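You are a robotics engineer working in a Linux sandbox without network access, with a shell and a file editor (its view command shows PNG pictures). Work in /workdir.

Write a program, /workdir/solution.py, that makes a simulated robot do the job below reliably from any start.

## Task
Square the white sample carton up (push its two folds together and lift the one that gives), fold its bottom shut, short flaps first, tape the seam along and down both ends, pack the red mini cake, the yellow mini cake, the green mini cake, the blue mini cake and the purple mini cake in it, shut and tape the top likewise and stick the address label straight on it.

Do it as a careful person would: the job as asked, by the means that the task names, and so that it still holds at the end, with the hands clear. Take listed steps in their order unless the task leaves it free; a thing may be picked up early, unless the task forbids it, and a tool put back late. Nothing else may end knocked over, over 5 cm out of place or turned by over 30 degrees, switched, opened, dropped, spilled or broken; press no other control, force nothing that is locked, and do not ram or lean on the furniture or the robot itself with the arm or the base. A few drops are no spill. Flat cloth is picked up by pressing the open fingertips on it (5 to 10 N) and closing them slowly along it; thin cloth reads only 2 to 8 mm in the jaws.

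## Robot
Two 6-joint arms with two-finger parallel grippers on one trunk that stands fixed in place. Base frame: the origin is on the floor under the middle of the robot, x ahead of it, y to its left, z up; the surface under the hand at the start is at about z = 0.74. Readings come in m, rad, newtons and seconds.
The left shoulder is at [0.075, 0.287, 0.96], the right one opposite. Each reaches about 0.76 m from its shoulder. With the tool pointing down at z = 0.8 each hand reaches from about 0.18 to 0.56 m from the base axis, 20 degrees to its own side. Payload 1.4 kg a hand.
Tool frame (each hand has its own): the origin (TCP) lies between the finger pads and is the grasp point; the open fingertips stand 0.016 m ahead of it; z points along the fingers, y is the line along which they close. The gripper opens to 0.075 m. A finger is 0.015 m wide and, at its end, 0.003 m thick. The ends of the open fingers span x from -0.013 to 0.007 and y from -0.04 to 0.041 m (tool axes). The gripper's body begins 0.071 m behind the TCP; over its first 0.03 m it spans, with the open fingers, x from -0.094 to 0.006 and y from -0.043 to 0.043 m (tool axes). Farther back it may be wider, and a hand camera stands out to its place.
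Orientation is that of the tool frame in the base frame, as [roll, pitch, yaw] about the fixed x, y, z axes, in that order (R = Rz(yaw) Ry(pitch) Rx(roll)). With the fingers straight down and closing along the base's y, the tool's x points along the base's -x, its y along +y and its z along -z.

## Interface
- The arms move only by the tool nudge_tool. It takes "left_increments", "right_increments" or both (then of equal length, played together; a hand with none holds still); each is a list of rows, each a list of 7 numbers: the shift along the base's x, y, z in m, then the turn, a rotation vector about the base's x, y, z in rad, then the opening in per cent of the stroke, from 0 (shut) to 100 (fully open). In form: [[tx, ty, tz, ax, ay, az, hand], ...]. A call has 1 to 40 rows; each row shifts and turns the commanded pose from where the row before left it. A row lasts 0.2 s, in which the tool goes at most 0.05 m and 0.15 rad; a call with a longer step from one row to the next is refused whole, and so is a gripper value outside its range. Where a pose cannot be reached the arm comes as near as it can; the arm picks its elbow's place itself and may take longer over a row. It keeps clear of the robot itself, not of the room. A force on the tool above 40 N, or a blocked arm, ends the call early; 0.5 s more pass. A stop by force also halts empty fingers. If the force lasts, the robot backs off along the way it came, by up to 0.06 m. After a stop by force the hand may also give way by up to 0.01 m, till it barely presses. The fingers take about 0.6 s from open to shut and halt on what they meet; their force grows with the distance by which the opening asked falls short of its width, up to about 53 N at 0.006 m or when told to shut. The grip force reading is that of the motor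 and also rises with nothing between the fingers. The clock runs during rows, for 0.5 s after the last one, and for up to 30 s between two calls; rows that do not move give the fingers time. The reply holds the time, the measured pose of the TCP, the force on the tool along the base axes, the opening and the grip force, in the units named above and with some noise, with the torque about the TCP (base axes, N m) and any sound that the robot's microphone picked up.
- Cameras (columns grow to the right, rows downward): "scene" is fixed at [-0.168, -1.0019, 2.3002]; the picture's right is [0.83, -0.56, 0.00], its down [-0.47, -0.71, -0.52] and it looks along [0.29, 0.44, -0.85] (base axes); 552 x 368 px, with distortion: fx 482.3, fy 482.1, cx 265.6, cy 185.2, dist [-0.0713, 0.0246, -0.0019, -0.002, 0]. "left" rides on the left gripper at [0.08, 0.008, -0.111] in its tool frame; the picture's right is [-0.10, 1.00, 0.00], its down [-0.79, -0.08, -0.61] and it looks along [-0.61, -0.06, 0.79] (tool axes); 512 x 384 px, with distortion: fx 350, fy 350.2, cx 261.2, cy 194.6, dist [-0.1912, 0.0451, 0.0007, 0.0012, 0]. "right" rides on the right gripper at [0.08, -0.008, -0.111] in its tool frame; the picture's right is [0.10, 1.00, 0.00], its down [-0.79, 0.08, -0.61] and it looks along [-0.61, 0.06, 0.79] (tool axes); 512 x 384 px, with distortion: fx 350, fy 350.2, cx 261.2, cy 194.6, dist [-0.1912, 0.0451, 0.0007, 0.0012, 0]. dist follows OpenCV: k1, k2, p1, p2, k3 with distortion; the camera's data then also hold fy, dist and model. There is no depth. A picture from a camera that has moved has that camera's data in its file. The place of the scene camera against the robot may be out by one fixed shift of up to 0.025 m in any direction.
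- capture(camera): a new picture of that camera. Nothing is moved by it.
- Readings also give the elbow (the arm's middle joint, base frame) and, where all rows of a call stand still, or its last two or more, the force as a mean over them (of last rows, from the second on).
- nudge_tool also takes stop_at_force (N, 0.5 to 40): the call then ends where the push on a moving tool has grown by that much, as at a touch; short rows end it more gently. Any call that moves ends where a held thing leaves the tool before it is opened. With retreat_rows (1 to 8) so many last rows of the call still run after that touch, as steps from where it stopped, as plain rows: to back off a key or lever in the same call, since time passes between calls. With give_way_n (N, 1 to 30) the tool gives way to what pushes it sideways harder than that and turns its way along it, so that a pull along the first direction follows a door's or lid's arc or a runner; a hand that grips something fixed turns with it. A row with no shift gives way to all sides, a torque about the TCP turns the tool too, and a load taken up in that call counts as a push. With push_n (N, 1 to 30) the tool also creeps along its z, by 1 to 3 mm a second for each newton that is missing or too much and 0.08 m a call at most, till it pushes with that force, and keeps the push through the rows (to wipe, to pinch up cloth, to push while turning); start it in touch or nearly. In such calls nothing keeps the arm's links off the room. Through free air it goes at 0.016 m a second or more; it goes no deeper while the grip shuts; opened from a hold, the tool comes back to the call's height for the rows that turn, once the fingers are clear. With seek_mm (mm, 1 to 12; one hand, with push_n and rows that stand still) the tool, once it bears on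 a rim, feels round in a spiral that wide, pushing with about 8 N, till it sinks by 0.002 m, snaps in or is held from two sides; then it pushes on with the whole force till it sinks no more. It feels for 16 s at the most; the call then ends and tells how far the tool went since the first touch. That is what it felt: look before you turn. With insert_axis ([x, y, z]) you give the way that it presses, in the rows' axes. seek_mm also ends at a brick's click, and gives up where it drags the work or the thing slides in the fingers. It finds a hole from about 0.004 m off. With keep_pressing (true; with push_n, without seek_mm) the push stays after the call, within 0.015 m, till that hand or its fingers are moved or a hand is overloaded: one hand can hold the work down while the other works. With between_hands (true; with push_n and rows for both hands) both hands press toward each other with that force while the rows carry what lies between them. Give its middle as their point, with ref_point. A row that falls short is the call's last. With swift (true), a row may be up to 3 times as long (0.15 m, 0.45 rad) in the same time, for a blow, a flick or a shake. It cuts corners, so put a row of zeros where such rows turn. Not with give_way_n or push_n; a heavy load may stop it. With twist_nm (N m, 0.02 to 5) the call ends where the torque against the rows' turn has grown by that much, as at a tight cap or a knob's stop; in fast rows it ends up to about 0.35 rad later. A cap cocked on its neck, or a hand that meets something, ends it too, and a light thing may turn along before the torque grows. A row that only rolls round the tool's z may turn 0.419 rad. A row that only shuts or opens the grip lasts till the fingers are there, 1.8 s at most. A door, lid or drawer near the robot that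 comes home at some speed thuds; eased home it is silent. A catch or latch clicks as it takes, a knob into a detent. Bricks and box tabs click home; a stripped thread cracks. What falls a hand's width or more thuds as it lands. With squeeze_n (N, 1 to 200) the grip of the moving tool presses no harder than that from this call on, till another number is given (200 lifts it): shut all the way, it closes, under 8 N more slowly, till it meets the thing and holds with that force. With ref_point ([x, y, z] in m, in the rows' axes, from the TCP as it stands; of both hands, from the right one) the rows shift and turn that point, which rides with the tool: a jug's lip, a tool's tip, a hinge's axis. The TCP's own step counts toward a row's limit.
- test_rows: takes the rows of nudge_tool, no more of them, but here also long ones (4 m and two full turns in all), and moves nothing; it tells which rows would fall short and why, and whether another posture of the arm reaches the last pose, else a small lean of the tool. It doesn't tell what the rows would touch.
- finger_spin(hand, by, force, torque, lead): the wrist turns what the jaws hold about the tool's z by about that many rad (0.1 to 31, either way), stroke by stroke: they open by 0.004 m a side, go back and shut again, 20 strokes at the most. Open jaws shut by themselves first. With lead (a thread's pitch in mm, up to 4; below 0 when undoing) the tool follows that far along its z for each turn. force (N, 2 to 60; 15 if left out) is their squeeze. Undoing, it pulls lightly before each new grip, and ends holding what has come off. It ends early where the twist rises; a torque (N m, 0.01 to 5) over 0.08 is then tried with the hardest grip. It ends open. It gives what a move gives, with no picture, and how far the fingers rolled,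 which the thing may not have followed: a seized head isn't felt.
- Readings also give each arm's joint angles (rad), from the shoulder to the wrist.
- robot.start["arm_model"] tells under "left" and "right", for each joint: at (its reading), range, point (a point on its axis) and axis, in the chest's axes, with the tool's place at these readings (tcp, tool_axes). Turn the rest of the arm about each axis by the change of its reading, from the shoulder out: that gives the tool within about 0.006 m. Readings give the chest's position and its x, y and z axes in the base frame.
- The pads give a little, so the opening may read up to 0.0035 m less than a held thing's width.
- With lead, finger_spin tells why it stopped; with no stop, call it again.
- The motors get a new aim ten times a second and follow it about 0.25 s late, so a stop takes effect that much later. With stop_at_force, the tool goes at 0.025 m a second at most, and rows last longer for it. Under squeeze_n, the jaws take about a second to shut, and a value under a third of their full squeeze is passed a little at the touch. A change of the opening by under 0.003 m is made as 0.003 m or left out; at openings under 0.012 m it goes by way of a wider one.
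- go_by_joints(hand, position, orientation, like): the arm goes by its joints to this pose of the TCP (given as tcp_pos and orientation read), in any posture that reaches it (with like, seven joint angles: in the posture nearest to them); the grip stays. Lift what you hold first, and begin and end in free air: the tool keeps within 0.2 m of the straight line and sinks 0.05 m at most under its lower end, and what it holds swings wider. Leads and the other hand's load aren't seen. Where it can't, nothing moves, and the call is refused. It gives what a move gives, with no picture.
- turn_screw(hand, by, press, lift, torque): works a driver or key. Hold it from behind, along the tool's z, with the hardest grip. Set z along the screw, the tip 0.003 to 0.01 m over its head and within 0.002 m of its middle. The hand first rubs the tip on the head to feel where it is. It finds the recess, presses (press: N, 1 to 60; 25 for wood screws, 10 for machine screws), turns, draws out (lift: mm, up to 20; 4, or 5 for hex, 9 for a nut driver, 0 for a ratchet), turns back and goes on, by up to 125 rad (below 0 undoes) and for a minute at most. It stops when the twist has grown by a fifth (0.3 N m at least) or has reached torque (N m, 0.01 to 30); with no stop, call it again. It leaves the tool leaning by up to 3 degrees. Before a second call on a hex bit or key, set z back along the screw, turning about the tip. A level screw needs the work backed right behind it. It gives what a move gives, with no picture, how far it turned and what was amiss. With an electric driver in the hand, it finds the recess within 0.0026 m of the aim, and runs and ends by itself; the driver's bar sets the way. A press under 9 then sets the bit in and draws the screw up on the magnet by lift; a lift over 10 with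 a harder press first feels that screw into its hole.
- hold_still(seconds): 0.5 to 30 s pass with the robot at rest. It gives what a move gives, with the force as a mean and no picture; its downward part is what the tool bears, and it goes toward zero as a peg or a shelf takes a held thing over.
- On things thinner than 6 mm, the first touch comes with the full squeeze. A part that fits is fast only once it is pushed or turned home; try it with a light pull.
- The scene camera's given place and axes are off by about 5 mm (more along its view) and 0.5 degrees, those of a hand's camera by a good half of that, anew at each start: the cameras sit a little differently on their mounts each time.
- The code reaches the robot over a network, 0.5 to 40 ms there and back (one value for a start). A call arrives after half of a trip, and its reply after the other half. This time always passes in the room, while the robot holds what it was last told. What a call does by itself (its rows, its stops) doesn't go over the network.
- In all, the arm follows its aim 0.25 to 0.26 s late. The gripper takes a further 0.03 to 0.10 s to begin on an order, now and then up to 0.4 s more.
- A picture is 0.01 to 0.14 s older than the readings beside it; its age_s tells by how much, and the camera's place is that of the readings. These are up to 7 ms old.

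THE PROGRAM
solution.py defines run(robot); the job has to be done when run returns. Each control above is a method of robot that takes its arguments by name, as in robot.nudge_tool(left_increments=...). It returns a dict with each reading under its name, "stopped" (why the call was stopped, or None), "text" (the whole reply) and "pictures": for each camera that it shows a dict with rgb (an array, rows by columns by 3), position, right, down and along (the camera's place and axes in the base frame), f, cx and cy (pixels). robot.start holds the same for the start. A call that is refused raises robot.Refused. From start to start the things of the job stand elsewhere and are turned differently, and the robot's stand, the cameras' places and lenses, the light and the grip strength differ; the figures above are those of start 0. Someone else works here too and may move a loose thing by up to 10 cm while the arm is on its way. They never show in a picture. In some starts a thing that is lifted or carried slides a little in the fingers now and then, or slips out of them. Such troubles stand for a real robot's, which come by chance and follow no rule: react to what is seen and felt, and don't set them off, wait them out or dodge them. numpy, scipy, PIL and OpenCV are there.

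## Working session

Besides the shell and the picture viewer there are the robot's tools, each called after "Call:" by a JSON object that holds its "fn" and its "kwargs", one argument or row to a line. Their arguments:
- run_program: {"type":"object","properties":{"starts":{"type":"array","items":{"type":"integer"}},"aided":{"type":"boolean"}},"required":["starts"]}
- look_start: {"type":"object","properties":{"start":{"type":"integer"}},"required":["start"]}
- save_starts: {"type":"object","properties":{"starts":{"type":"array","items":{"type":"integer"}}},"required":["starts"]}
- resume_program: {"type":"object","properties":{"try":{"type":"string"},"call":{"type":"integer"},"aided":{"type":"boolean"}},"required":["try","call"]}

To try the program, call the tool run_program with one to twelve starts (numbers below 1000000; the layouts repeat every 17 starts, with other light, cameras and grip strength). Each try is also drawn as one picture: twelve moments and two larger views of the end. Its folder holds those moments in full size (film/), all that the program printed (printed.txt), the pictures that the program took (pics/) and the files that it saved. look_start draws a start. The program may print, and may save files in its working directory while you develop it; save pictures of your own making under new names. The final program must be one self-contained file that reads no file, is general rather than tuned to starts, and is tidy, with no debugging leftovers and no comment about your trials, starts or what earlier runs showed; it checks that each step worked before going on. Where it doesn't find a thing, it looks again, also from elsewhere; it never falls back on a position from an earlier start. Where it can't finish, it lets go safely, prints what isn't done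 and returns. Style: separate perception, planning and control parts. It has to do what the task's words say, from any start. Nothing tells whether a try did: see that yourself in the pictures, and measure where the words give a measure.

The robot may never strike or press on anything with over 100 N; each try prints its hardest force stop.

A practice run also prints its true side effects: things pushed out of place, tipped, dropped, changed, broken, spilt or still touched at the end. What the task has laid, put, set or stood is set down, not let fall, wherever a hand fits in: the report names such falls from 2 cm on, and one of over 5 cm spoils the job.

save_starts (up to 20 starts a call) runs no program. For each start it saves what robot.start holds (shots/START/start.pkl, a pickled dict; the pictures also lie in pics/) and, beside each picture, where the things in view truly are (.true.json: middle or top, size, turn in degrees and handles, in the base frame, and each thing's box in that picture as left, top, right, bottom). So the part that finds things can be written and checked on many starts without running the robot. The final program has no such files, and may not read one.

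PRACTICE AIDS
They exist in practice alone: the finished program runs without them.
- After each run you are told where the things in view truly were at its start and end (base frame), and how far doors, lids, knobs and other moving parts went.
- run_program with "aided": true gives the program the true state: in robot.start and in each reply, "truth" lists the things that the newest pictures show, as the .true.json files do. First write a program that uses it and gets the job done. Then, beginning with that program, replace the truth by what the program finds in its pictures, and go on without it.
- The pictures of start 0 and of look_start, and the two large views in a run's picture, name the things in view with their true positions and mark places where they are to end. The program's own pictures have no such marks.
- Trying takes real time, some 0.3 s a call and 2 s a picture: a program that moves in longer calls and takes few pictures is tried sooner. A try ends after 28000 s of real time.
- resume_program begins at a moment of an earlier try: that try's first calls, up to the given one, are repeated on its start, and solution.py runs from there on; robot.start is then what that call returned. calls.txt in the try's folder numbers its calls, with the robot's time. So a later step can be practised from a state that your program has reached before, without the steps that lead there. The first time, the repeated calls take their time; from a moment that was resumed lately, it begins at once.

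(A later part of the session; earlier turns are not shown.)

```bash
cd /workdir/dev; cat geometry.py views.py
```

```text
import itertools

import cv2
import numpy as np
from scipy.optimize import least_squares
from scipy.sparse import coo_matrix
from scipy.sparse.csgraph import connected_components
from scipy.spatial.transform import Rotation

# =====================================================================================
# Geometry and arm kinematics
# =====================================================================================
PI = np.pi
DEG = PI / 180
EX, EY, EZ = np.eye(3)
TABLE_Z = 0.74
SIDE = {"left": 1, "right": -1}
OTHER = {"left": "right", "right": "left"}


class Failure(Exception):
    """A step did not work."""


def vec(*values):
    return np.array(values, float)


def norm(v):
    return float(np.linalg.norm(v))


def unit(v):
    return np.asarray(v, float) / norm(v)


def wrap(angle, period=2 * PI):
    return (angle + period / 2) % period - period / 2


def heading(angle):
    return vec(np.cos(angle), np.sin(angle), 0)


def azimuth(v):
    return float(np.arctan2(v[1], v[0]))


def rx(a):
    c, s = np.cos(a), np.sin(a)
    return np.array([[1, 0, 0], [0, c, -s], [0, s, c]])


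def ry(a):
    c, s = np.cos(a), np.sin(a)
    return np.array([[c, 0, s], [0, 1, 0], [-s, 0, c]])


def rz(a):
    c, s = np.cos(a), np.sin(a)
    return np.array([[c, -s, 0], [s, c, 0], [0, 0, 1]])


def expm(v):
    return cv2.Rodrigues(np.asarray(v, float))[0]


def logm(R):
    return Rotation.from_matrix(R).as_rotvec()


def cross(a, b):
    return vec(a[1] * b[2] - a[2] * b[1], a[2] * b[0] - a[0] * b[2], a[0] * b[1] - a[1] * b[0])


def pose(p=(0, 0, 0), R=None):
    T = np.eye(4)
    T[:3, 3] = p
    if R is not None:
        T[:3, :3] = R
    return T


def inv(T):
    return pose(-T[:3, :3].T @ T[:3, 3], T[:3, :3].T)


def tf(T, points):
    return np.asarray(points, float) @ T[:3, :3].T + T[:3, 3]


def shifted(T, shift):
    return pose(T[:3, 3] + shift, T[:3, :3])


def turned(T, R, about):
    """T turned by R about a fixed point."""
    return pose(about, R) @ pose(-np.asarray(about, float)) @ T


def frame(z, x=None, y=None):
    """Axes with the given z, and with x or y as near as can be to the one given."""
    z = unit(z)
    if x is None:
        x = cross(y, z)
    x = unit(np.asarray(x, float) - z * np.dot(x, z))
    return np.column_stack([x, cross(z, x), z])


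def placed(R, point, at):
    """The pose with axes R that brings its own `point` to `at`."""
    return pose(np.asarray(at, float) - R @ np.asarray(point, float), R)


def difference(A, B):
    """Shift and rotation vector that lead from pose A to pose B."""
    return np.r_[B[:3, 3] - A[:3, 3], logm(B[:3, :3] @ A[:3, :3].T)]


def moved(T, d):
    return pose(T[:3, 3] + d[:3], expm(d[3:]) @ T[:3, :3])


JOINT_LOW = vec(-2.583, -1.535, 0.035, -1.535, 0.035, -2.059)
JOINT_HIGH = vec(3.019, 2.059, 3.054, 1.535, 3.106, 2.059)
ELBOW_STRAIGHT = np.arctan2(0.06, 0.245)
TOOL_AXES = np.array([[0, 0, 1.0], [0, 1, 0], [-1, 0, 0]])
WRIST_TO_TCP = vec(0.044, 0, 0.1663)
FINGERS_DOWN = np.diag([-1.0, 1, -1])


def arm_base(hand):
    return vec(0.06, 0.3 * SIDE[hand], 0.96)


def chain(hand, q):
    """Tool pose, joint places and joint axes of the nominal arm."""
    s = -SIDE[hand]
    R = rz(s * q[0])
    base = arm_base(hand)
    shoulder, pitch_axis = base + R[:, 0] * 0.02, R[:, 1]
    R = R @ ry(q[1])
    elbow = shoulder + R[:, 2] * 0.264
    R = R @ ry(q[2] - PI / 2)
    knuckle = elbow + R @ vec(0.245, 0, 0.06)
    R = R @ ry(q[3])
    wrist, yaw_axis = knuckle + R[:, 0] * 0.074, -s * R[:, 2]
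    R = R @ rz(-s * (q[4] - PI / 2)) @ rx(s * q[5]) @ TOOL_AXES
    return (pose(wrist + R @ WRIST_TO_TCP, R), np.array([base, shoulder, elbow, knuckle, wrist, wrist]),
            np.array([s * EZ, pitch_axis, pitch_axis, pitch_axis, yaw_axis, s * R[:, 2]]))


def forward(hand, q):
    return chain(hand, q)[0]


def inverse(hand, T):
    """Joint angles (elbow up) for one tool pose or an array of them; beyond reach the elbow's angle turns negative."""
    s, R = -SIDE[hand], T[..., :3, :3]
    w = T[..., :3, 3] - R @ WRIST_TO_TCP - arm_base(hand)
    swing = np.arctan2(w[..., 1], w[..., 0])
    c, n = np.cos(swing)[..., None], np.sin(swing)[..., None]
    ahead, across, up = c * R[..., 0, :] + n * R[..., 1, :], c * R[..., 1, :] - n * R[..., 0, :], R[..., 2, :]
    yaw = np.arcsin(np.clip(across[..., 2], -1, 1))
    pitch = wrap(np.arctan2(-up[..., 2], ahead[..., 2]) - PI / 2) + PI / 2
    roll = np.arctan2(across[..., 0], across[..., 1])
    r, h = np.hypot(w[..., 0], w[..., 1]) - 0.02 - 0.074 * np.cos(pitch), w[..., 2] + 0.074 * np.sin(pitch)
    upper, fore = 0.264, np.hypot(0.245, 0.06)
    cosine = (r * r + h * h - upper ** 2 - fore ** 2) / (2 * upper * fore)
    bend = np.arccos(np.clip(cosine, -1, 1))
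    shoulder = np.arctan2(r, h) - np.arctan2(fore * np.sin(bend), upper + fore * np.cos(bend))
    elbow = bend + ELBOW_STRAIGHT
    return np.stack([s * swing, shoulder, np.where(cosine > 1, 0.9 - cosine, elbow), pitch - shoulder - elbow + PI / 2,
                     PI / 2 - s * yaw, s * roll], -1)


def joint_margin(q):
    """How far (rad) postures are from the joints' ends and from the stretched elbow."""
    return np.minimum(np.minimum(q - JOINT_LOW, JOINT_HIGH - q).min(-1), 0.6 * (q[..., 2] - ELBOW_STRAIGHT - 0.2))


class ArmModel:
    """How the true arm differs from its readings: joint zeros, base, camera mount and sag."""
    SPREAD = np.r_[vec(0.4, 0.7, 0.7, 2.5, 2, 2) * DEG, [0.012] * 3, vec(1, 1.5, 0.7) * DEG, [0.003] * 3, [0.3 * DEG] * 3]
    FLEX = vec(0, 0.05, 0.02, 0.5, 0.8, 0.5) * DEG
    PLAY = vec(0, 0, 0, 0.13, 0.07, 0) * DEG

    def __init__(self, hand, errors=None):
        self.hand = hand
        self.errors = np.zeros(18) if errors is None else errors
        self.zeros = self.errors[:6]
        self.base = shifted(turned(np.eye(4), expm(self.errors[9:12]), arm_base(hand)), self.errors[6:9])
        self.mount = pose(self.errors[12:15], expm(self.errors[15:]))
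        self.load = (0.0, vec(0, 0, 0))

    def sag(self, q):
        T, places, axes = chain(self.hand, q)
        centres = np.array([(places[1] + places[2]) / 2, (places[2] + places[3]) / 2, (places[3] + places[4]) / 2,
                            tf(T, (-0.044, 0, -0.17)), tf(T, (-0.035, 0, -0.11)), tf(T, self.load[1])])
        weights = 9.81 * vec(1.3, 0.9, 0.4, 0.35, 0.65, self.load[0])
        torque = np.zeros(6)
        for j in range(1, 6):
            lever = weights[j - 1:] @ (centres[j - 1:] - places[j])
            torque[j] = lever[0] * axes[j, 1] - lever[1] * axes[j, 0]
        return self.FLEX * torque + self.PLAY * np.tanh(torque / 0.03)

    def true_pose(self, q, sag=None):
        return self.base @ forward(self.hand, q + self.zeros + (self.sag(q) if sag is None else sag))

    def joints_for(self, T):
        """The joint readings at which the tool truly is at T."""
        q = self.rough_joints(T)
        return q - self.sag(q)

    def rough_joints(self, poses):
        return inverse(self.hand, inv(self.base) @ poses) - self.zeros

    def margin(self, poses):
        return joint_margin(self.rough_joints(poses))
from geometry import *


# =====================================================================================
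# Perception: pictures and self-calibration
# =====================================================================================
class View:
    """A picture together with the place of its camera."""

    def __init__(self, picture, hand=None, joints=None, model=None):
        self.rgb = picture["rgb"]
        self.K = np.array([[picture["f"], 0, picture["cx"]], [0, picture.get("fy", picture["f"]), picture["cy"]], [0, 0, 1]])
        self.dist = np.array(picture.get("dist", np.zeros(5)), float)
        self.hand, self.joints = hand, joints
        self.T = pose(picture["position"], frame(picture["along"], x=picture["right"]))
        if hand:
            self.in_tool = inv(forward(hand, joints)) @ self.T
            self.sag = model.sag(joints)
            self.T = self.pose_under(model)

    def pose_under(self, model):
        return model.true_pose(self.joints, self.sag) @ self.in_tool @ model.mount

    @property
    def eye(self):
        return self.T[:3, 3]

    def project(self, points):
        """Pixels of points; those behind or far beside the camera land outside the picture."""
        c = tf(inv(self.T), points)
        depth = np.maximum(c[..., 2], 1e-6)
        x, y = c[..., 0] / depth, c[..., 1] / depth
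        r2 = x * x + y * y
        k1, k2, p1, p2, _ = self.dist
        k = 1 + k1 * r2 + k2 * r2 * r2
        uv = np.stack([self.K[0, 0] * (x * k + 2 * p1 * x * y + p2 * (r2 + 2 * x * x)) + self.K[0, 2],
                       self.K[1, 1] * (y * k + p1 * (r2 + 2 * y * y) + 2 * p2 * x * y) + self.K[1, 2]], -1)
        return np.where((r2 > 2)[..., None], -1000.0, uv)

    def shows(self, uv, border=3):
        height, width = self.rgb.shape[:2]
        return (uv[..., 0] > border) & (uv[..., 0] < width - 1 - border) & (uv[..., 1] > border) & (uv[..., 1] < height - 1 - border)

    def directions(self, uv):
        """Undistorted image-plane coordinates of pixels."""
        return cv2.undistortPointsIter(np.asarray(uv, float).reshape(-1, 1, 2), self.K, self.dist, None, None,
                                       (3, 20, 1e-6)).reshape(-1, 2)

    def rays(self, uv):
        xy = self.directions(uv)
        return np.c_[xy, np.ones(len(xy))] @ self.T[:3, :3].T

    def at_height(self, uv, z):
        rays = self.rays(uv)
        return self.eye + rays * ((z - self.eye[2]) / rays[:, 2])[:, None]

    def sample(self, image, uv):
        """Image values at pixels given as an array of shape (rows, columns, 2)."""
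        uv = uv.astype(np.float32)
        return cv2.remap(image, uv[..., 0], uv[..., 1], cv2.INTER_LINEAR)

    def not_dark(self):
        """Pixels well clear of the black gripper and of the picture's border."""
        value = cv2.blur(self.rgb.max(2), (3, 3))
        mask = np.pad((value > 0.45 * np.percentile(value, 80))[1:-1, 1:-1], 1)
        return cv2.erode(mask.astype(np.uint8), np.ones((9, 9), np.uint8))


def plane_grid(T, x_range, y_range, step):
    """Points of a rectangle in the xy plane of pose T; rows run along x, columns along y."""
    X, Y = np.meshgrid(np.arange(*x_range, step), np.arange(*y_range, step), indexing="ij")
    return tf(T, np.stack([X, Y, 0 * X], -1))


def table_features(view):
    """Specks and grain of the table top, found in the picture as it would look from straight above."""
    grid = plane_grid(pose((0, 0, TABLE_Z + 0.005)), (0.15, 0.9), (-0.85, 0.45), 0.001)
    uv = view.project(grid)
    near = np.linalg.norm(grid - view.eye, axis=-1) < min(0.68, 2.1 * (view.eye[2] - TABLE_Z))
    weight = ((view.sample(view.not_dark().astype(np.float32), uv) > 0.99) & near).astype(np.float32)
    grey = view.sample(np.log(cv2.cvtColor(view.rgb, cv2.COLOR_RGB2GRAY).astype(np.float32) + 10), uv)

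    def smooth(sigma):
        return cv2.GaussianBlur(grey * weight, (0, 0), sigma) / (cv2.GaussianBlur(weight, (0, 0), sigma) + 1e-6)

    texture = (128 + 110 * np.tanh((smooth(1) - smooth(8)) * weight / 0.08)).astype(np.uint8)
    sift = cv2.SIFT_create(contrastThreshold=0.02, edgeThreshold=8)
    found = sift.detect(texture, cv2.erode(weight.astype(np.uint8), np.ones((9, 9), np.uint8)))
    spots = sorted({(round(k.pt[0], 2), round(k.pt[1], 2)) for k in found if k.size < 12})
    if len(spots) < 20:
        return None
    keys, descriptors = sift.compute(texture, [cv2.KeyPoint(x, y, 7, 0) for x, y in spots])
    points = grid[0, 0] + 0.001 * np.array([(k.pt[1], k.pt[0], 0) for k in keys])
    pixels = view.project(points)
    colour = view.sample(cv2.blur(view.rgb, (7, 7)).astype(np.float32), pixels[:, None])[:, 0] + 1
    return dict(points=points.astype(np.float32), xy=view.directions(pixels), descriptors=descriptors,
                warmth=np.log(colour[:, 0] / colour[:, 2]))


def match_features(a, b):
    """Index pairs of the features that two views share."""
    cost = (a["descriptors"] ** 2).sum(1)[:, None] + (b["descriptors"] ** 2).sum(1) - 2 * a["descriptors"] @ b["descriptors"].T
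    for k in (0, 1):
        cost[np.abs(a["points"][:, k, None] - b["points"][:, k]) > 0.08] = 1e9
    i, j = np.arange(len(cost)), cost.argmin(1)
    best, mutual = cost[i, j], cost.argmin(0)[j] == i
    cost[i, j] = 1e9
    keep = mutual & (best < 0.64 * cost.min(1)) & (best < 1e8)
    i, j = i[keep], j[keep]
    if len(i) >= 10:
        _, inliers = cv2.findHomography(a["points"][i, :2] * 1000, b["points"][j, :2] * 1000, cv2.RANSAC, 4.0)
        if inliers is not None and inliers.sum() >= 10:
            return i[inliers.ravel() > 0], j[inliers.ravel() > 0]
    return i[:0], j[:0]


def feature_tracks(views):
    """Observations (view, point, direction) of points seen more than once, their rough places, and which are wood."""
    features = {k: f for k, f in enumerate(map(table_features, views)) if f}
    offsets = dict(zip(features, np.cumsum([0] + [len(f["xy"]) for f in features.values()])))
    links = [np.stack([offsets[a] + i, offsets[b] + j]) for a in features for b in features if a < b
             for i, j in [match_features(features[a], features[b])]]
    links = np.concatenate(links, 1)
    seen_in = np.concatenate([np.full(len(f["xy"]), k) for k, f in features.items()])
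    xy, places, warmth = (np.concatenate([f[name] for f in features.values()]) for name in ("xy", "points", "warmth"))
    _, label = connected_components(coo_matrix((np.ones(links.shape[1]), links), shape=(len(xy),) * 2), directed=False)
    count, view_count = np.bincount(label), np.bincount(np.unique(label * 100 + seen_in) // 100)
    keep = (count[label] >= 2) & (view_count[label] == count[label])
    seen_in, xy, places, warmth = seen_in[keep], xy[keep], places[keep], warmth[keep]
    point = np.unique(label[keep], return_inverse=True)[1]
    wood = np.zeros(len(point))
    for hand in SIDE:
        own = np.array([v.hand == hand for v in views])[seen_in]
        if own.sum() < 200:
            raise Failure("the %s camera shows too little of the table" % hand)
        low, high = np.percentile(warmth[own], (3, 90))
        wood[own] = np.abs(warmth[own] - np.median(warmth[own & (warmth > (low + high) / 2)])) < 0.12
    count = np.bincount(point)
    places = np.stack([np.bincount(point, places[:, k]) / count for k in range(3)], 1)
    return seen_in, point, xy, places, np.bincount(point, wood) / count > 0.7


def skew(v):
    zero = 0 * v[:, 0]
    return np.array([[zero, -v[:, 2], v[:, 1]], [v[:, 2], zero, -v[:, 0]], [-v[:, 1], v[:, 0], zero]]).transpose(2, 0, 1)


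def summed(index, values, size):
    total = np.zeros(size + values.shape[1:])
    np.add.at(total, index, values)
    return total


def calibrate(views, tracks=None):
    """Bundle adjustment of both arms' errors from views of the table. Returns the models and the misfit (px)."""
    seen_in, point, xy, places, wood = tracks or feature_tracks(views)
    n, m = len(views), len(places)
    spread = np.tile(ArmModel.SPREAD, 2)
    slack = np.tile(np.r_[[0.0003] * 3, [0.0012] * 3], n)

    def models_of(errors):
        return {hand: ArmModel(hand, errors[18 * k:18 * k + 18]) for k, hand in enumerate(SIDE)}

    def cameras(errors):
        models = models_of(errors)
        return [v.pose_under(models[v.hand]) for v in views]

    def tool_offsets(errors):
        models = models_of(errors)
        return np.concatenate([models[v.hand].true_pose(v.joints, v.sag)[:3, 3] - forward(v.hand, v.joints)[:3, 3]
                               for v in views]) / 0.012

    errors, play = np.zeros(36), np.zeros(6 * n)
    for step in range(18):
        ideal, offsets = cameras(errors), tool_offsets(errors)
        if step % 6 == 0:
            nearby = [errors + e for e in np.eye(36) * 1e-5]
            by_error = np.array([np.concatenate([difference(A, B) for A, B in zip(ideal, cameras(e))]) for e in nearby]).T / 1e-5
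            by_all = np.c_[by_error, np.eye(6 * n)]
            by_offset = np.c_[np.array([tool_offsets(e) - offsets for e in nearby]).T / 1e-5, np.zeros((3 * n, 6 * n))]
        T = np.array([moved(A, d) for A, d in zip(ideal, play.reshape(n, 6))])[seen_in]
        ray = places[point] - T[:, :3, 3]
        local = np.einsum("nji,nj->ni", T[:, :3, :3], ray)
        residual = (local[:, :2] / local[:, 2:] - xy) * 350
        by_point = np.zeros((len(ray), 2, 3))
        by_point[:, 0, 0] = by_point[:, 1, 1] = 350 / local[:, 2]
        by_point[:, :, 2] = -350 * local[:, :2] / local[:, 2:] ** 2
        by_point = by_point @ T[:, :3, :3].transpose(0, 2, 1)
        J = np.concatenate([-by_point, by_point @ skew(ray), by_point, residual[:, :, None]], 2)
        misfit = np.linalg.norm(residual, axis=1)
        N = J.transpose(0, 2, 1) @ J / (0.8 ** 2 * (1 + (misfit / max(0.6, 20 * 0.6 ** step)) ** 2))[:, None, None]
        per_view, per_point = summed(seen_in, N[:, :6], (n,)), summed(point, N[:, 6:9], (m,))
        height = places[:, 2] - TABLE_Z
        flatness = np.where(wood, 1 / (0.001 ** 2 * (1 + (height / max(0.0015, 0.03 * 0.65 ** step)) ** 2)), 1 / 0.03 ** 2)
        per_point[:, 2, 8] += flatness
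        per_point[:, 2, 9] += flatness * height
        V = np.linalg.inv(per_point[:, :, 6:9] + 100 * np.eye(3))
        W = summed((seen_in, point), N[:, :6, 6:9], (n, m)).transpose(0, 2, 1, 3).reshape(6 * n, m, 3)
        Y = np.einsum("anj,njk->ank", W, V).reshape(6 * n, -1)
        A = -Y @ W.reshape(6 * n, -1).T
        for k in range(n):
            A[6 * k:6 * k + 6, 6 * k:6 * k + 6] += per_view[k, :, :6]
        gradient = per_view[:, :, 9].ravel() - Y @ per_point[:, :, 9].ravel()
        prior = 1 / np.r_[spread, slack] ** 2
        change = -np.linalg.solve(by_all.T @ A @ by_all + by_offset.T @ by_offset + np.diag(prior),
                                  by_all.T @ gradient + by_offset.T @ offsets + prior * np.r_[errors, play])
        errors, play = errors + change[:36], play + change[36:]
        places = places - np.einsum("njk,nk->nj", V, per_point[:, :, 9] + np.einsum("anj,a->nj", W, by_all @ change))
    models = models_of(errors)
    for view, d in zip(views, play.reshape(n, 6)):
        view.T = moved(view.pose_under(models[view.hand]), d)
    return models, float(np.median(misfit))
```

```bash
cd /workdir/dev; cat control.py survey.py planning.py
```

```text
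from views import *


# =====================================================================================
# Control: moving the arms
# =====================================================================================
STROKE = 0.075
TIP = vec(0, 0, 0.016)
STIFFNESS = vec(80, 80, 80, 10, 10, 10)


class Step:
    """A true pose of the tool, the force that it is to exert there at one of its points, and its opening."""

    def __init__(self, T, force=(0, 0, 0), at=TIP, opening=None, torque=(0, 0, 0)):
        self.T, self.at, self.opening = T, at, opening
        self.wrench = np.r_[force, cross(T[:3, :3] @ at, force) + torque]

    def shifted(self, shift):
        step = Step(shifted(self.T, shift), at=self.at, opening=self.opening)
        step.wrench = self.wrench
        return step

    def toward(self, other, part):
        step = Step(moved(self.T, difference(self.T, other.T) * part), opening=self.opening + (other.opening - self.opening) * part)
        step.wrench = self.wrench + (other.wrench - self.wrench) * part
        return step


def jacobian(hand, q):
    T, places, axes = chain(hand, q)
    return np.c_[np.cross(axes, T[:3, 3] - places), axes].T


class Arms:
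    """Both arms, moved in true coordinates through their calibrated models."""

    def __init__(self, robot):
        self.robot = robot
        self.reading = robot.start
        self.model = {hand: ArmModel(hand) for hand in SIDE}
        self.aim, self.goal, self.bias = {}, {}, {hand: np.zeros(3) for hand in SIDE}
        for hand in SIDE:
            self.stay(hand, STROKE)

    def stay(self, hand, opening=None):
        """Take the place where the hand has got to as its aim."""
        self.aim[hand] = self.read_pose(hand)
        self.goal[hand] = Step(self.where(hand), opening=self.goal[hand].opening if opening is None else opening)

    def adopt(self, models):
        self.model = models
        for hand in SIDE:
            self.goal[hand].T = models[hand].true_pose(inverse(hand, self.aim[hand]))

    def joints(self, hand):
        return np.delete(np.array(self.reading[hand + "_joint angles"], float), 2)

    def read_pose(self, hand):
        return pose(self.reading[hand + "_tcp_pos"], Rotation.from_euler("xyz", self.reading[hand + "_orientation"]).as_matrix())

    def where(self, hand):
        """The true pose of the tool."""
        return self.model[hand].true_pose(self.joints(hand))

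    def aimed(self, hand):
        return self.goal[hand].T

    def width(self, hand):
        return self.reading[hand + "_grip_width"]

    def force(self, hand):
        return np.array(self.reading[hand + "_contact_force"], float)

    def pushing(self, hand, at=TIP):
        """The force that the tool exerts at one of its points, judged by how far the joints have given way."""
        q = self.joints(hand)
        J, T, (mass, centre) = jacobian(hand, q), forward(hand, q), self.model[hand].load
        torques = STIFFNESS * (inverse(hand, self.aim[hand]) - q) - J.T @ Step(T, 9.81 * mass * EZ, centre).wrench
        J = J[:3] + np.cross(J[3:].T, T[:3, :3] @ at).T
        friction = vec(0.5, 0.8, 0.8, 0.2, 0.12, 0.12)
        return np.linalg.lstsq(J.T / friction[:, None], torques / friction, rcond=None)[0]

    def look(self, camera):
        picture = self.robot.capture(camera=camera)["pictures"][camera]
        return View(picture, camera, self.joints(camera), self.model[camera]) if camera in SIDE else View(picture)

    def command_for(self, hand, step):
        q = self.model[hand].joints_for(step.T)
        if min((q - JOINT_LOW).min(), (JOINT_HIGH - q).min()) < -0.01:
            raise Failure("a pose is beyond the reach of the %s arm" % hand)
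        mass, centre = self.model[hand].load
        q = q + jacobian(hand, q).T @ (step.wrench + Step(step.T, 9.81 * mass * EZ, centre).wrench) / STIFFNESS
        return forward(hand, np.clip(q, JOINT_LOW + 0.002, JOINT_HIGH - 0.002))

    def play(self, steps, **options):
        """Send equally long lists of steps, one per hand. Returns why the motion was cut short, or None."""
        commands = {hand: [self.command_for(hand, step) for step in steps[hand]] for hand in steps}
        for first in range(0, max(map(len, steps.values())), 40):
            arguments = dict(options)
            for hand in steps:
                rows = arguments[hand + "_increments"] = []
                for T, step in zip(commands[hand][first:first + 40], steps[hand][first:]):
                    rows.append(difference(self.aim[hand], T).tolist() + [100 * min(1, max(0, step.opening / STROKE))])
                    self.aim[hand], self.goal[hand] = T, step
            self.reading = self.robot.nudge_tool(**arguments)
            reason = self.reading["stopped"] or ("out of reach" if "out of reach" in self.reading["text"] else None)
            if reason:
                for hand in steps:
                    self.stay(hand)
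                return reason
        return None

    def follow(self, paths, speed=0.12, turn=0.5, rest=0, **options):
        """Lead each hand through its poses or steps, all hands in step, at up to speed (m/s) and turn (rad/s)."""
        count = max(map(len, paths.values()))
        paths = {hand: [self.goal[hand]] + [s if isinstance(s, Step) else Step(s) for s in list(path) + [path[-1]] * (count - len(path))]
                 for hand, path in paths.items()}
        seconds = np.full(count, 1e-6)
        for hand, path in paths.items():
            for k, (a, b) in enumerate(zip(path, path[1:])):
                b.opening = a.opening if b.opening is None else b.opening
                d, sent = difference(a.T, b.T), difference(self.command_for(hand, a), self.command_for(hand, b))
                seconds[k] = max(seconds[k], norm(d[:3]) / speed, norm(d[3:]) / turn, norm(sent[:3]) / 0.21, norm(sent[3:]) / 0.64,
                                 norm(b.wrench[:3] - a.wrench[:3]) / 15, abs(b.opening - a.opening) / 0.125)
        clock = np.r_[0, np.cumsum(seconds)]
        rows = int(np.ceil(clock[-1] / 0.2))
        places = np.interp(np.r_[np.arange(1, rows + 1) / rows, [1] * rest] * clock[-1], clock, np.arange(count + 1))
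        return self.play({hand: [path[k].toward(path[k + 1], place - k) for place in places for k in [min(int(place), count - 1)]]
                          for hand, path in paths.items()}, **options)

    def go(self, hand, *path, **options):
        return self.follow({hand: path}, **options)

    def postures_along(self, hand, postures, count=40):
        """Evenly spaced postures from the present one through the given ones."""
        postures = [self.model[hand].joints_for(self.aimed(hand))] + list(postures)
        knots = np.r_[0, np.cumsum([np.abs(b - a).max() + 1e-9 for a, b in zip(postures, postures[1:])])]
        return np.array([np.interp(np.linspace(0, knots[-1], count + 1)[1:], knots, joint) for joint in np.transpose(postures)]).T

    def swing(self, routes, opening=None, speed=0.21, turn=0.64):
        """Move by the joints through lists of postures, both hands at once."""
        paths = {}
        for hand, postures in routes.items():
            along, self.bias[hand] = self.postures_along(hand, postures), np.zeros(3)
            start, end = self.goal[hand].opening, (opening or {}).get(hand, self.goal[hand].opening)
            paths[hand] = [Step(self.model[hand].true_pose(q), opening=width) for q, width in zip(along, np.linspace(start, end, len(along)))]
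        return self.follow(paths, speed, turn)

    def jump(self, hand, q):
        """A quick move of an empty hand through free air."""
        T = forward(hand, q)
        self.reading = self.robot.go_by_joints(hand=hand, position=T[:3, 3].tolist(), like=np.insert(q, 2, 0).tolist(),
                                               orientation=Rotation.from_matrix(T[:3, :3]).as_euler("xyz").tolist())
        self.aim[hand], self.goal[hand] = T, Step(self.model[hand].true_pose(q), opening=self.goal[hand].opening)
        if self.reading["stopped"]:
            self.stay(hand)
        return self.reading["stopped"]

    def grip(self, hand, opening, rows=3, **options):
        step = self.goal[hand].toward(self.goal[hand], 0)
        step.opening = opening
        return self.play({hand: [step] * rows}, **options)

    def rest(self, seconds=0.5):
        self.reading = self.robot.hold_still(seconds=seconds)

    def settle(self, targets, tolerance=0.0015, tries=3):
        """Make up for the joints' friction till the tools truly stand at their targets."""
        for _ in range(tries):
            errors = {hand: difference(self.where(hand), T) for hand, T in targets.items()}
            off = {hand: d for hand, d in errors.items() if norm(d[:3]) > tolerance or norm(d[3:]) > 10 * tolerance}
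            if not off:
                break
            self.follow({hand: [moved(self.aimed(hand), 0.8 * d)] for hand, d in off.items()})

    def track(self, legs, free=np.eye(3), gain=0.6, **options):
        """Follow legs of steps, one leg a call, and make up along the free directions for where the tools fall short."""
        for leg in legs:
            stop = self.follow({hand: [step.shifted(self.bias[hand]) for step in steps] for hand, steps in leg.items()}, **options)
            if stop:
                raise Failure("an arm was stopped: %s" % stop)
            for hand, steps in leg.items():
                short = tf(steps[-1].T, steps[-1].at) - tf(self.where(hand), steps[-1].at)
                self.bias[hand] = np.clip(self.bias[hand] + gain * (short @ np.transpose(free)) @ free, -0.03, 0.03)
from control import *
SURVEY = {
    "left": [(-0.4, -0.4, 2.1, 1.3, 1.3, -1.6), (0.8, 0.1, 2.1, 1.1, 2.4, -1.0), (0.6, 0.3, 1.4, 1.2, 1.8, -0.8),
             (0.6, 0.1, 1.6, 1.0, 1.6, 0.4), (0.4, -0.4, 2.3, 0.4, 1.2, 1.7), (0.2, 0.0, 2.2, 0.3, 0.8, 1.4),
             (0.2, 0.4, 1.7, 1.3, 0.8, 1.6), (0.0, 0.0, 1.5, 1.4, 1.57, 0.0)],
    "right": [(0.7, -0.1, 2.2, 0.5, 2.4, -0.9), (0.0, -0.2, 2.2, 0.7, 2.3, -1.8), (-0.8, 0.4, 1.4, 1.3, 1.6, -1.1),
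              (-0.8, 0.0, 2.1, 0.9, 0.9, 1.4), (-0.3, 0.0, 1.7, 1.3, 1.8, 1.6), (0.4, 0.2, 1.3, 1.4, 1.5, 1.5),
              (0.2, 0.3, 1.9, 0.8, 0.8, 1.8), (0.0, -0.1, 1.5, 1.3, 1.57, 0.0)]}
PARK = {"left": vec(-0.5, -0.3, 1.7, 1.3, 1.57, 0), "right": vec(-0.7, -0.3, 1.7, 1.3, 1.57, 0)}
def survey(arms):
    views=[]
    arms.swing({h:[PARK[h]] for h in SIDE})
    for hand in SIDE:
        for q in SURVEY[hand]:
            arms.jump(hand,vec(*q)); arms.rest(); views.append(arms.look(hand))
        arms.jump(hand,PARK[hand])
    return views
from survey import *


# =====================================================================================
# Planning: clearances and paths
# =====================================================================================
def balls(a, b, radius, count):
    """A row of spheres (x, y, z, radius) from a to b."""
    return np.c_[np.linspace(a, b, count), np.full(count, radius)]


def hand_balls(hand, opening):
    """Spheres that cover the gripper and its camera in the tool frame; the first four are the fingers' ends."""
    half = opening / 2
    fingers = [(x, side * (half + y), z, r) for x, y, z, r in (
        (-0.002, 0, 0.011, 0.005), (-0.004, 0, -0.004, 0.009), (-0.009, 0.001, -0.024, 0.014), (-0.008, 0.007, -0.052, 0.015),
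        (-0.035, 0.007, -0.052, 0.015), (-0.06, 0.007, -0.066, 0.013)) for side in (-1, 1)]
    body = [(x, y, -0.088, 0.02) for x in (-0.012, -0.044, -0.076) for y in (-0.027, 0, 0.027)]
    camera = vec(0.08, 0.008 * SIDE[hand], -0.115)
    return np.vstack([fingers, body, balls((-0.044, 0, -0.125), (-0.044, 0, -0.18), 0.038, 3),
                      balls((0, 0, -0.112), camera, 0.008, 5)[:-1], np.r_[camera, 0.018]])


def turns(axis, angles):
    """Rotations about a coordinate axis by many angles."""
    i, j = (axis + 1) % 3, (axis + 2) % 3
    R = np.zeros((len(angles), 3, 3))
    R[:, axis, axis] = 1
    R[:, i, i] = R[:, j, j] = np.cos(angles)
    R[:, j, i] = np.sin(angles)
    R[:, i, j] = -R[:, j, i]
    return R


def arm_balls(model, postures, in_hand):
    """Centres (posture, sphere, xyz) and radii of the spheres of a hand and of its arm."""
    s, q = -SIDE[model.hand], np.atleast_2d(postures) + model.zeros
    R = turns(2, s * q[:, 0])
    shoulder = arm_base(model.hand) + 0.02 * R[:, :, 0]
    R = R @ turns(1, q[:, 1])
    elbow = shoulder + 0.264 * R[:, :, 2]
    R = R @ turns(1, q[:, 2] - PI / 2)
    heel, knuckle = elbow + 0.06 * R[:, :, 2] + 0.06 * R[:, :, 0], elbow + R @ vec(0.245, 0, 0.06)
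    R = R @ turns(1, q[:, 3])
    wrist = knuckle + 0.074 * R[:, :, 0]
    motor = wrist + 0.066 * R[:, :, 2]
    R = R @ turns(2, -s * (q[:, 4] - PI / 2)) @ turns(0, s * q[:, 5]) @ TOOL_AXES
    tool = wrist[:, None] + (in_hand[:, :3] + WRIST_TO_TCP) @ R.transpose(0, 2, 1)
    links = ([motor, (motor + knuckle) / 2] + list(np.linspace(knuckle, heel, 5)) + list(np.linspace(elbow, shoulder, 5)[:3]))
    radii = [0.04, 0.036] + [0.042] * 5 + [0.048] * 3
    return tf(model.base, np.concatenate([tool, np.stack(links, 1)], 1)), np.r_[in_hand[:, 3], radii]


class Block:
    """A box-shaped obstacle, given by its range along each axis of a frame."""

    def __init__(self, T, x, y, z):
        self.T, self.half = T @ pose(np.mean([x, y, z], 1)), np.abs(np.diff([x, y, z]).ravel()) / 2

    def distance(self, points):
        outside = np.abs((points - self.T[:3, 3]) @ self.T[:3, :3]) - self.half
        return np.sqrt((np.maximum(outside, 0) ** 2).sum(-1)) + np.minimum(outside.max(-1), 0)


TABLE = Block(np.eye(4), (-2, 2), (-2, 2), (0, TABLE_Z))
TRUNK = [Block(np.eye(4), (-0.3, 0.155), (-0.47, 0.47), (0.7, 0.89)), Block(np.eye(4), (-0.1, 0.06), (-0.06, 0.06), (0.9, 2))]


def gaps(centres, radii, blocks):
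    """For each posture, the least distance between its spheres and the blocks."""
    return np.min([(block.distance(centres) - radii).min(-1) for block in blocks], 0)


def gaps_between(a, b):
    """For each posture, the least distance between two sets of spheres."""
    (A, ra), (B, rb) = a, b
    square = (A ** 2).sum(-1)[:, :, None] + (B ** 2).sum(-1)[:, None] - 2 * A @ B.transpose(0, 2, 1)
    return (np.sqrt(np.maximum(square, 0)) - ra[:, None] - rb).min((1, 2))


class Room:
    """Judges the postures of one arm among the obstacles and beside the other arm."""

    def __init__(self, model, in_hand, blocks, other=None):
        self.model, self.in_hand, self.blocks, self.other = model, in_hand, blocks, other

    def clearance(self, postures):
        own = arm_balls(self.model, postures, self.in_hand)
        gap = gaps(*own, self.blocks)
        return gap if self.other is None else np.minimum(gap, gaps_between(own, self.other))

    def route(self, start, goal, wanted=0.025, tries=600):
        """Postures that lead from start to goal by straight joint moves, or None."""
        ends, spare = np.array([start, goal]), self.clearance([start, goal]) - 0.003

        def free(a, b):
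            q = np.linspace(a, b, int(np.abs(b - a).max() / 0.04) + 2)
            needed = np.minimum(wanted, (spare + 0.04 * np.abs(q[:, None] - ends).max(-1)).min(1))
            return bool((self.clearance(q) >= needed).all())

        if free(start, goal):
            return [goal]
        random = np.random.default_rng(0)
        trees = [[start]], [[goal]]
        for k in range(tries):
            centre = start + (goal - start) * random.random() + vec(0, -0.25, -0.1, 0, 0, 0)
            target = np.clip(centre + random.normal(0, min(0.8, 0.2 + k / 200), 6), JOINT_LOW + 0.08, JOINT_HIGH - 0.08)
            target[2] = max(target[2], 0.7)
            reached = []
            for tree in trees:
                path = min(tree, key=lambda path: norm(path[-1] - target))
                for part in (1, 0.4):
                    q = path[-1] + (target - path[-1]) * part
                    if free(path[-1], q):
                        tree.append(path + [q])
                        reached += [tree[-1]] * (part == 1)
                        break
            if len(reached) == 2:
                path = reached[0] + reached[1][-2::-1]
                for _ in range(3):
                    path = [q for a, b in zip(path, path[1:]) for q in (a, (a + b) / 2)] + [goal]
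                    short, k = [start], 0
                    while k < len(path) - 1:
                        k = next(j for j in range(len(path) - 1, k, -1) if j == k + 1 or free(path[k], path[j]))
                        short.append(path[k])
                    path = short
                return path[1:]
        return None
```

```bash
cd /workdir/dev; cat things.py search.py mover.py
```

```text
from planning import *


# =====================================================================================
# The things of the job
# =====================================================================================
LENGTH, WIDTH, HEIGHT, FLAP, CARD = 0.2435, 0.1735, 0.101, 0.086, 0.0035
SHORT_HEIGHT = HEIGHT - 2 * CARD
END, TOP = (LENGTH + CARD) / 2, (HEIGHT + CARD) / 2
LEFT_FLAP, RIGHT_FLAP, NEAR_FLAP, FAR_FLAP = (1, 0, -1), (1, 0, 1), (1, 1, -1), (1, 1, 1)
FLAT = 88 * DEG


class Carton:
    """The carton's frame lies in its middle, x along the seam and z through the end that is being worked on.
    Flaps are named (end, axis, side); their angles count inward from the wall. Shear is what it lacks of being square."""

    def __init__(self, T, flaps=None, shear=0.0):
        self.T, self.shear = T, shear
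        self.flaps = dict(flaps or {(end, axis, side): 0.0 for end in (1, -1) for axis in (0, 1) for side in (1, -1)})

    def at(self, x, y, z):
        return tf(self.T, (x, y, z))

    def moved_to(self, T):
        return Carton(T, self.flaps, self.shear)

    def folded(self, flaps):
        return Carton(self.T, {**self.flaps, **flaps}, self.shear)

    def other_end(self):
        """The same carton with its frame turned to the other end."""
        flaps = {(-end, axis, -side if axis else side): angle for (end, axis, side), angle in self.flaps.items()}
        return Carton(self.T @ pose(R=rx(PI)), flaps, -self.shear)

    def hinge(self, end, axis, side):
        """Frame on a flap's crease: x outward, z along the wall toward the flap."""
        skew = rz(-self.shear)
        if axis:
            middle, outward = skew[:, 1] * WIDTH / 2 * side + end * HEIGHT / 2 * EZ, side * EY
        else:
            middle, outward = EX * LENGTH / 2 * side + end * SHORT_HEIGHT / 2 * EZ, side * skew[:, 0]
        return self.T @ pose(middle, frame(end * EZ, x=outward))

    def flap(self, key, angle=None):
        """The crease's frame, turned inward with its flap."""
        return self.hinge(*key) @ pose(R=ry(-(self.flaps[key] if angle is None else angle)))

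    def blocks(self, without=()):
        blocks = []
        for key in self.flaps:
            half = (WIDTH, LENGTH)[key[1]] / 2
            if key[0] == 1:
                blocks.append(Block(self.hinge(*key), (-CARD / 2, CARD / 2), (-half, half), (-HEIGHT, 0)))
            if key not in without:
                blocks.append(Block(self.flap(key), (-CARD / 2, CARD / 2), (-half, half), (0, FLAP)))
        return blocks


def on_table(place, yaw=0.0, height=0.0):
    return pose((place[0], place[1], TABLE_Z + height), rz(yaw))


def lying(yaw):
    """Axes of a carton that lies on a long wall with its working end toward the robot."""
    return rz(yaw) @ rx(PI / 2)


class Gun:
    """The tape gun's frame lies in its roller, x from the handle to the roller, y toward the roll and z along the roller."""
    MASS, CENTRE, MIDDLE = 0.42, vec(-0.125, 0.045, 0), vec(-0.1415, 0.0505, 0)
    ROLLER, HALF_WIDTH = 0.012, 0.029
    BALLS = np.vstack([balls((0, 0, -0.015), (0, 0, 0.015), 0.015, 2), balls((-0.03, 0.012, 0), (-0.055, 0.015, 0), 0.027, 2),
                       [np.r_[vec(-0.1045, 0.059, 0) + 0.031 * heading(a), 0.029] for a in np.arange(8) * PI / 4],
                       balls((-0.15, 0.005, -0.011), (-0.15, 0.09, -0.011), 0.018, 3), balls((-0.17, 0.032, 0), (-0.283, 0.032, 0), 0.017, 5)])

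    def __init__(self, T):
        self.T = T

    @classmethod
    def lying_at(cls, place, yaw):
        return cls(on_table(place, yaw, cls.HALF_WIDTH) @ pose(-cls.MIDDLE))

    def blocks(self):
        return [Block(self.T, (-0.158, -0.05), (0.0, 0.113), (-0.029, 0.029)), Block(self.T, (-0.06, 0.012), (-0.012, 0.04), (-0.029, 0.029)),
                Block(self.T, (-0.295, -0.15), (0.021, 0.043), (-0.029, 0.017))]


class Cake:
    """A mini cake; its frame lies in the middle of its base."""
    RADIUS, HEIGHT = 0.0275, 0.04
    BALLS = np.array([np.r_[0.009 * heading(a)[:2], 0.02, 0.02] for a in np.arange(4) * PI / 2])

    def __init__(self, T):
        self.T = T

    def blocks(self):
        return [self]

    def distance(self, points):
        local = tf(inv(self.T), points)
        outside = np.stack([np.hypot(local[..., 0], local[..., 1]) - self.RADIUS, np.abs(local[..., 2] - self.HEIGHT / 2) - self.HEIGHT / 2], -1)
        return np.sqrt((np.maximum(outside, 0) ** 2).sum(-1)) + np.minimum(outside.max(-1), 0)


class Feeder:
    """The label feeder; its frame lies in the middle of the label, x from the free end inward."""
    LABEL, HEIGHT = vec(0.114, 0.076), 0.075

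    def __init__(self, T):
        self.T = T

    def blocks(self):
        return [Block(self.T, (-0.033, 0.087), (-0.06, 0.06), (-self.HEIGHT, 0)), Block(self.T, (-0.057, 0.057), (-0.038, 0.038), (-0.001, 0.001))]


class Bench:
    """The free part of the table: its frame lies on the near edge, x inward; the board's foot stands `depth` behind it."""

    def __init__(self, T, depth):
        self.T, self.depth = T, depth

    def inside(self, points):
        """How far points lie behind the near edge."""
        return tf(inv(self.T), points)[..., 0]

    def edge(self, y):
        return -self.inside(vec(0, y, 0)) / self.T[0, 0]

    def blocks(self):
        return [Block(self.T @ pose((self.depth, 0, 0), ry(12 * DEG)), (0, 0.3), (-1, 1), (-0.1, 0.45))]


def carried(T, spheres):
    return np.c_[tf(T, spheres[:, :3]), spheres[:, 3]]
from things import *


def roomiest(merits, step=1):
    """Merits by (waypoint, manner, setting): one manner, and a setting at each waypoint that changes by little.
    Returns the manner, the settings and their least merit."""
    cost = np.exp(-np.clip(merits, -0.5, 0.5) / 0.06)
    settings = np.arange(merits.shape[2])
    change = np.abs(settings[:, None] - settings)
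    change = np.where(change > step, 1e9, 0.003 * change ** 2)
    total, came_from = cost[0], []
    for row in cost[1:]:
        options = total[:, None, :] + change
        came_from.append(options.argmin(2))
        total = options.min(2) + row
    manner, setting = np.unravel_index(total.argmin(), total.shape)
    chosen = [setting]
    for back in came_from[::-1]:
        chosen.insert(0, back[manner, chosen[0]])
    return manner, chosen, float(merits[np.arange(len(chosen)), manner, chosen].min())


ATTITUDES = np.array([rz(a * DEG) @ ry((p - 90) * DEG) @ FINGERS_DOWN @ rz(r * DEG)
                      for p in range(20, 101, 10) for a in range(-105, 106, 15) for r in range(-100, 101, 25)])


def poses_at(points, attitudes, held=TIP):
    """Poses by (point, attitude) that bring a point of the tool to each of the points."""
    T = np.tile(np.eye(4), (len(points), len(attitudes), 1, 1))
    T[..., :3, :3], T[..., :3, 3] = attitudes, np.asarray(points)[:, None] - attitudes @ held
    return T


def best_pair(arms, poses, merits, opening, count=40):
    """Of each hand's paths, poses by (waypoint, choice), the two that are roomiest together, and their merit."""
    top = {hand: np.argsort(-merits[hand])[:count] for hand in SIDE}
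    spheres = {hand: [arms.spheres(hand, poses[hand][:, k], opening) for k in top[hand]] for hand in SIDE}
    found = (-9, 0, 0)
    for i, a in zip(top["left"], spheres["left"]):
        for j, b in zip(top["right"], spheres["right"]):
            own = min(merits["left"][i], merits["right"][j]) + 0.05 * (merits["left"][i] + merits["right"][j])
            if own > found[0]:
                found = max(found, (min(own, 12 * gaps_between(a, b).min()), i, j))
    return {"left": poses["left"][:, found[1]], "right": poses["right"][:, found[2]]}, found[0]


def smoothest(poses, merits, turn=0.45, stiffness=0.3):
    """One of the poses, given by (waypoint, choice), at each waypoint: roomy ones, with small turns between them."""
    good = [np.argsort(-row)[:400] for row in merits]
    total, came_from = 0, []
    for k, chosen in enumerate(good):
        if k:
            trace = poses[k][chosen, :3, :3].reshape(-1, 9) @ poses[k - 1][good[k - 1], :3, :3].reshape(-1, 9).T
            angle = np.arccos(np.clip((trace - 1) / 2, -1, 1))
            options = total + np.where(angle > turn, 1e9, stiffness * angle ** 2)
            came_from.append(options.argmin(1))
            total = options.min(1)
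        total = total + np.exp(-np.clip(merits[k][chosen], -0.5, 0.5) / 0.06)
    picks = [int(total.argmin())]
    for back in came_from[::-1]:
        picks.insert(0, back[picks[0]])
    picks = [chosen[pick] for chosen, pick in zip(good, picks)]
    return [row[k] for row, k in zip(poses, picks)], min(row[k] for row, k in zip(merits, picks)) - 9 * (total.min() > 1e8)


def smoothest_pair(arms, poses, merits, opening, **options):
    """Paths for both hands that also keep them clear of each other."""
    def beside(hand, path):
        return smoothest(poses[hand], [kept_apart(arms, hand, choices, row, opening, arms.spheres(OTHER[hand], [T], opening))
                                       for row, choices, T in zip(merits[hand], poses[hand], path)], **options)

    results = []
    for hand in SIDE:
        paths, worth = {hand: smoothest(poses[hand], merits[hand], **options)[0]}, {}
        for _ in range(3):
            hand = OTHER[hand]
            paths[hand], worth[hand] = beside(hand, paths[OTHER[hand]])
        results.append((paths, min(worth.values())))
    return max(results, key=lambda result: result[1])


def cone(direction, tilts, around=12, rolls=12):
    """Attitudes whose z leans from a direction by the given angles (degrees)."""
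    F = frame(direction, x=vec(0.1, 0.2, 0.3))
    return np.array([F @ rz(a) @ ry(tilt * DEG) @ rz(roll - a) for tilt in tilts
                     for a in np.arange(around if tilt else 1) * 2 * PI / around for roll in np.arange(rolls) * 2 * PI / rolls])


def between(A, B, part):
    return moved(A, difference(A, B) * part)


def along(path, knots):
    """The pose, as a function of a value, on a path whose poses belong to the knots."""
    def at(value):
        place = np.interp(value, knots, range(len(knots))) if knots[0] < knots[-1] else np.interp(-value, -np.array(knots), range(len(knots)))
        k = min(int(place), len(knots) - 2)
        return between(path[k], path[k + 1], place - k)
    return at


def best(choices, merits, what, enough=0.3, liking=0.0):
    """The choice with the highest merit; among those with enough, the best liked."""
    k = int(np.argmax(np.minimum(merits, enough) + 0.01 * np.asarray(merits) + liking))
    require(merits[k], what)
    return choices[k]


def require(merit, what):
    if merit < -0.04:
        raise Failure("there is no room or reach to %s" % what)


def apart(arms, hand, poses, opening, spheres):
    """Merits of poses for keeping clear of the other arm in all of its given postures."""
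    own = arms.spheres(hand, poses, opening)
    return 0.03 + 10 * np.min([gaps_between(own, (centres[None], spheres[1])) for centres in spheres[0]], 0)


def kept_apart(arms, hand, poses, merits, opening, spheres):
    merits, fit = np.array(merits), np.asarray(merits) > -0.1
    if fit.any():
        merits[fit] = np.minimum(merits[fit], apart(arms, hand, poses[fit], opening, spheres))
    return merits
from search import *


class Mover(Arms):
    """Arms that find their own way among the known things."""

    def __init__(self, robot):
        super().__init__(robot)
        self.things = {"fixed": TRUNK + [TABLE]}
        self.held = {hand: np.zeros((0, 4)) for hand in SIDE}

    def blocks(self, without=()):
        return [block for name, thing in self.things.items() if name not in without
                for block in (thing.blocks() if hasattr(thing, "blocks") else thing)]

    def shape(self, hand, opening=None):
        return np.vstack([hand_balls(hand, self.goal[hand].opening if opening is None else opening), self.held[hand]])

    def posture(self, hand):
        return self.model[hand].joints_for(self.aimed(hand))

    def spheres(self, hand, poses, opening=None):
        return arm_balls(self.model[hand], self.model[hand].rough_joints(np.asarray(poses)), self.shape(hand, opening))

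    def room(self, hand, opening=None, without=(), alone=False):
        other = OTHER[hand]
        return Room(self.model[hand], self.shape(hand, opening), self.blocks(without), None if alone else self.spheres(other, self.aimed(other)))

    def merits(self, hand, poses, opening=None, without=(), touched=(), alone=True, ends=2):
        """How roomy each pose is: the least of joint margin (rad) and clearance (dm).
        The fingers' ends count for nothing, and the hand may come close to the touched blocks."""
        poses = np.asarray(poses)
        postures = self.model[hand].rough_joints(poses.reshape(-1, 4, 4))
        merits = joint_margin(postures)
        reached = merits > -0.05
        if reached.any():
            room = self.room(hand, opening, without, alone)
            room.in_hand = room.in_hand[ends:]
            room_merits = 10 * room.clearance(postures[reached])
            if touched:
                room_merits = np.minimum(room_merits, 0.05 + 20 * gaps(*arm_balls(room.model, postures[reached], room.in_hand), touched))
            merits[reached] = np.minimum(merits[reached], room_merits)
        return merits.reshape(poses.shape[:-2])

    def way(self, hand, target, opening):
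        q = self.model[hand].joints_for(target) if np.ndim(target) == 2 else target
        if joint_margin(q) < -0.1:
            raise Failure("a pose is beyond the reach of the %s arm" % hand)
        return self.room(hand, max(self.goal[hand].opening, opening)).route(self.posture(hand), q)

    def travel(self, targets, opening=None, **options):
        """Move hands to postures or poses, round whatever is in the way; both at once where they stay well apart."""
        opening = {hand: self.goal[hand].opening if opening is None else opening[hand] if isinstance(opening, dict) else opening for hand in targets}
        waiting = list(targets)
        while waiting:
            routes = {hand: route for hand in waiting for route in [self.way(hand, targets[hand], opening[hand])] if route}
            if not routes:
                stuck = OTHER[waiting[0]]
                if len(waiting) < 2 or norm(self.posture(stuck) - PARK[stuck]) < 0.01:
                    raise Failure("the %s arm has no free way" % waiting[0])
                self.travel({stuck: PARK[stuck]})
                continue
            if len(routes) == 2:
                a, b = (arm_balls(self.model[hand], self.postures_along(hand, routes[hand]), self.shape(hand, STROKE)) for hand in SIDE)
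                if min(gaps_between((a[0][i], a[1]), (b[0][j], b[1])).min() for i, j in (np.s_[5:, :-5], np.s_[:, :], np.s_[:-5, 5:])) < 0.03:
                    del routes["left"]
            stop = self.swing(routes, opening, **options)
            if stop:
                raise Failure("an arm was stopped on its way: %s" % stop)
            waiting = [hand for hand in waiting if hand not in routes]

    def take(self, hand, spheres, mass=0.0, centre=(0, 0, 0)):
        """From now on the hand carries these spheres and this mass, given in the tool frame."""
        self.held[hand], self.model[hand].load = spheres, (mass, np.asarray(centre, float))

    def let_go(self, hand, opening):
        self.take(hand, np.zeros((0, 4)))
        self.grip(hand, opening)
```

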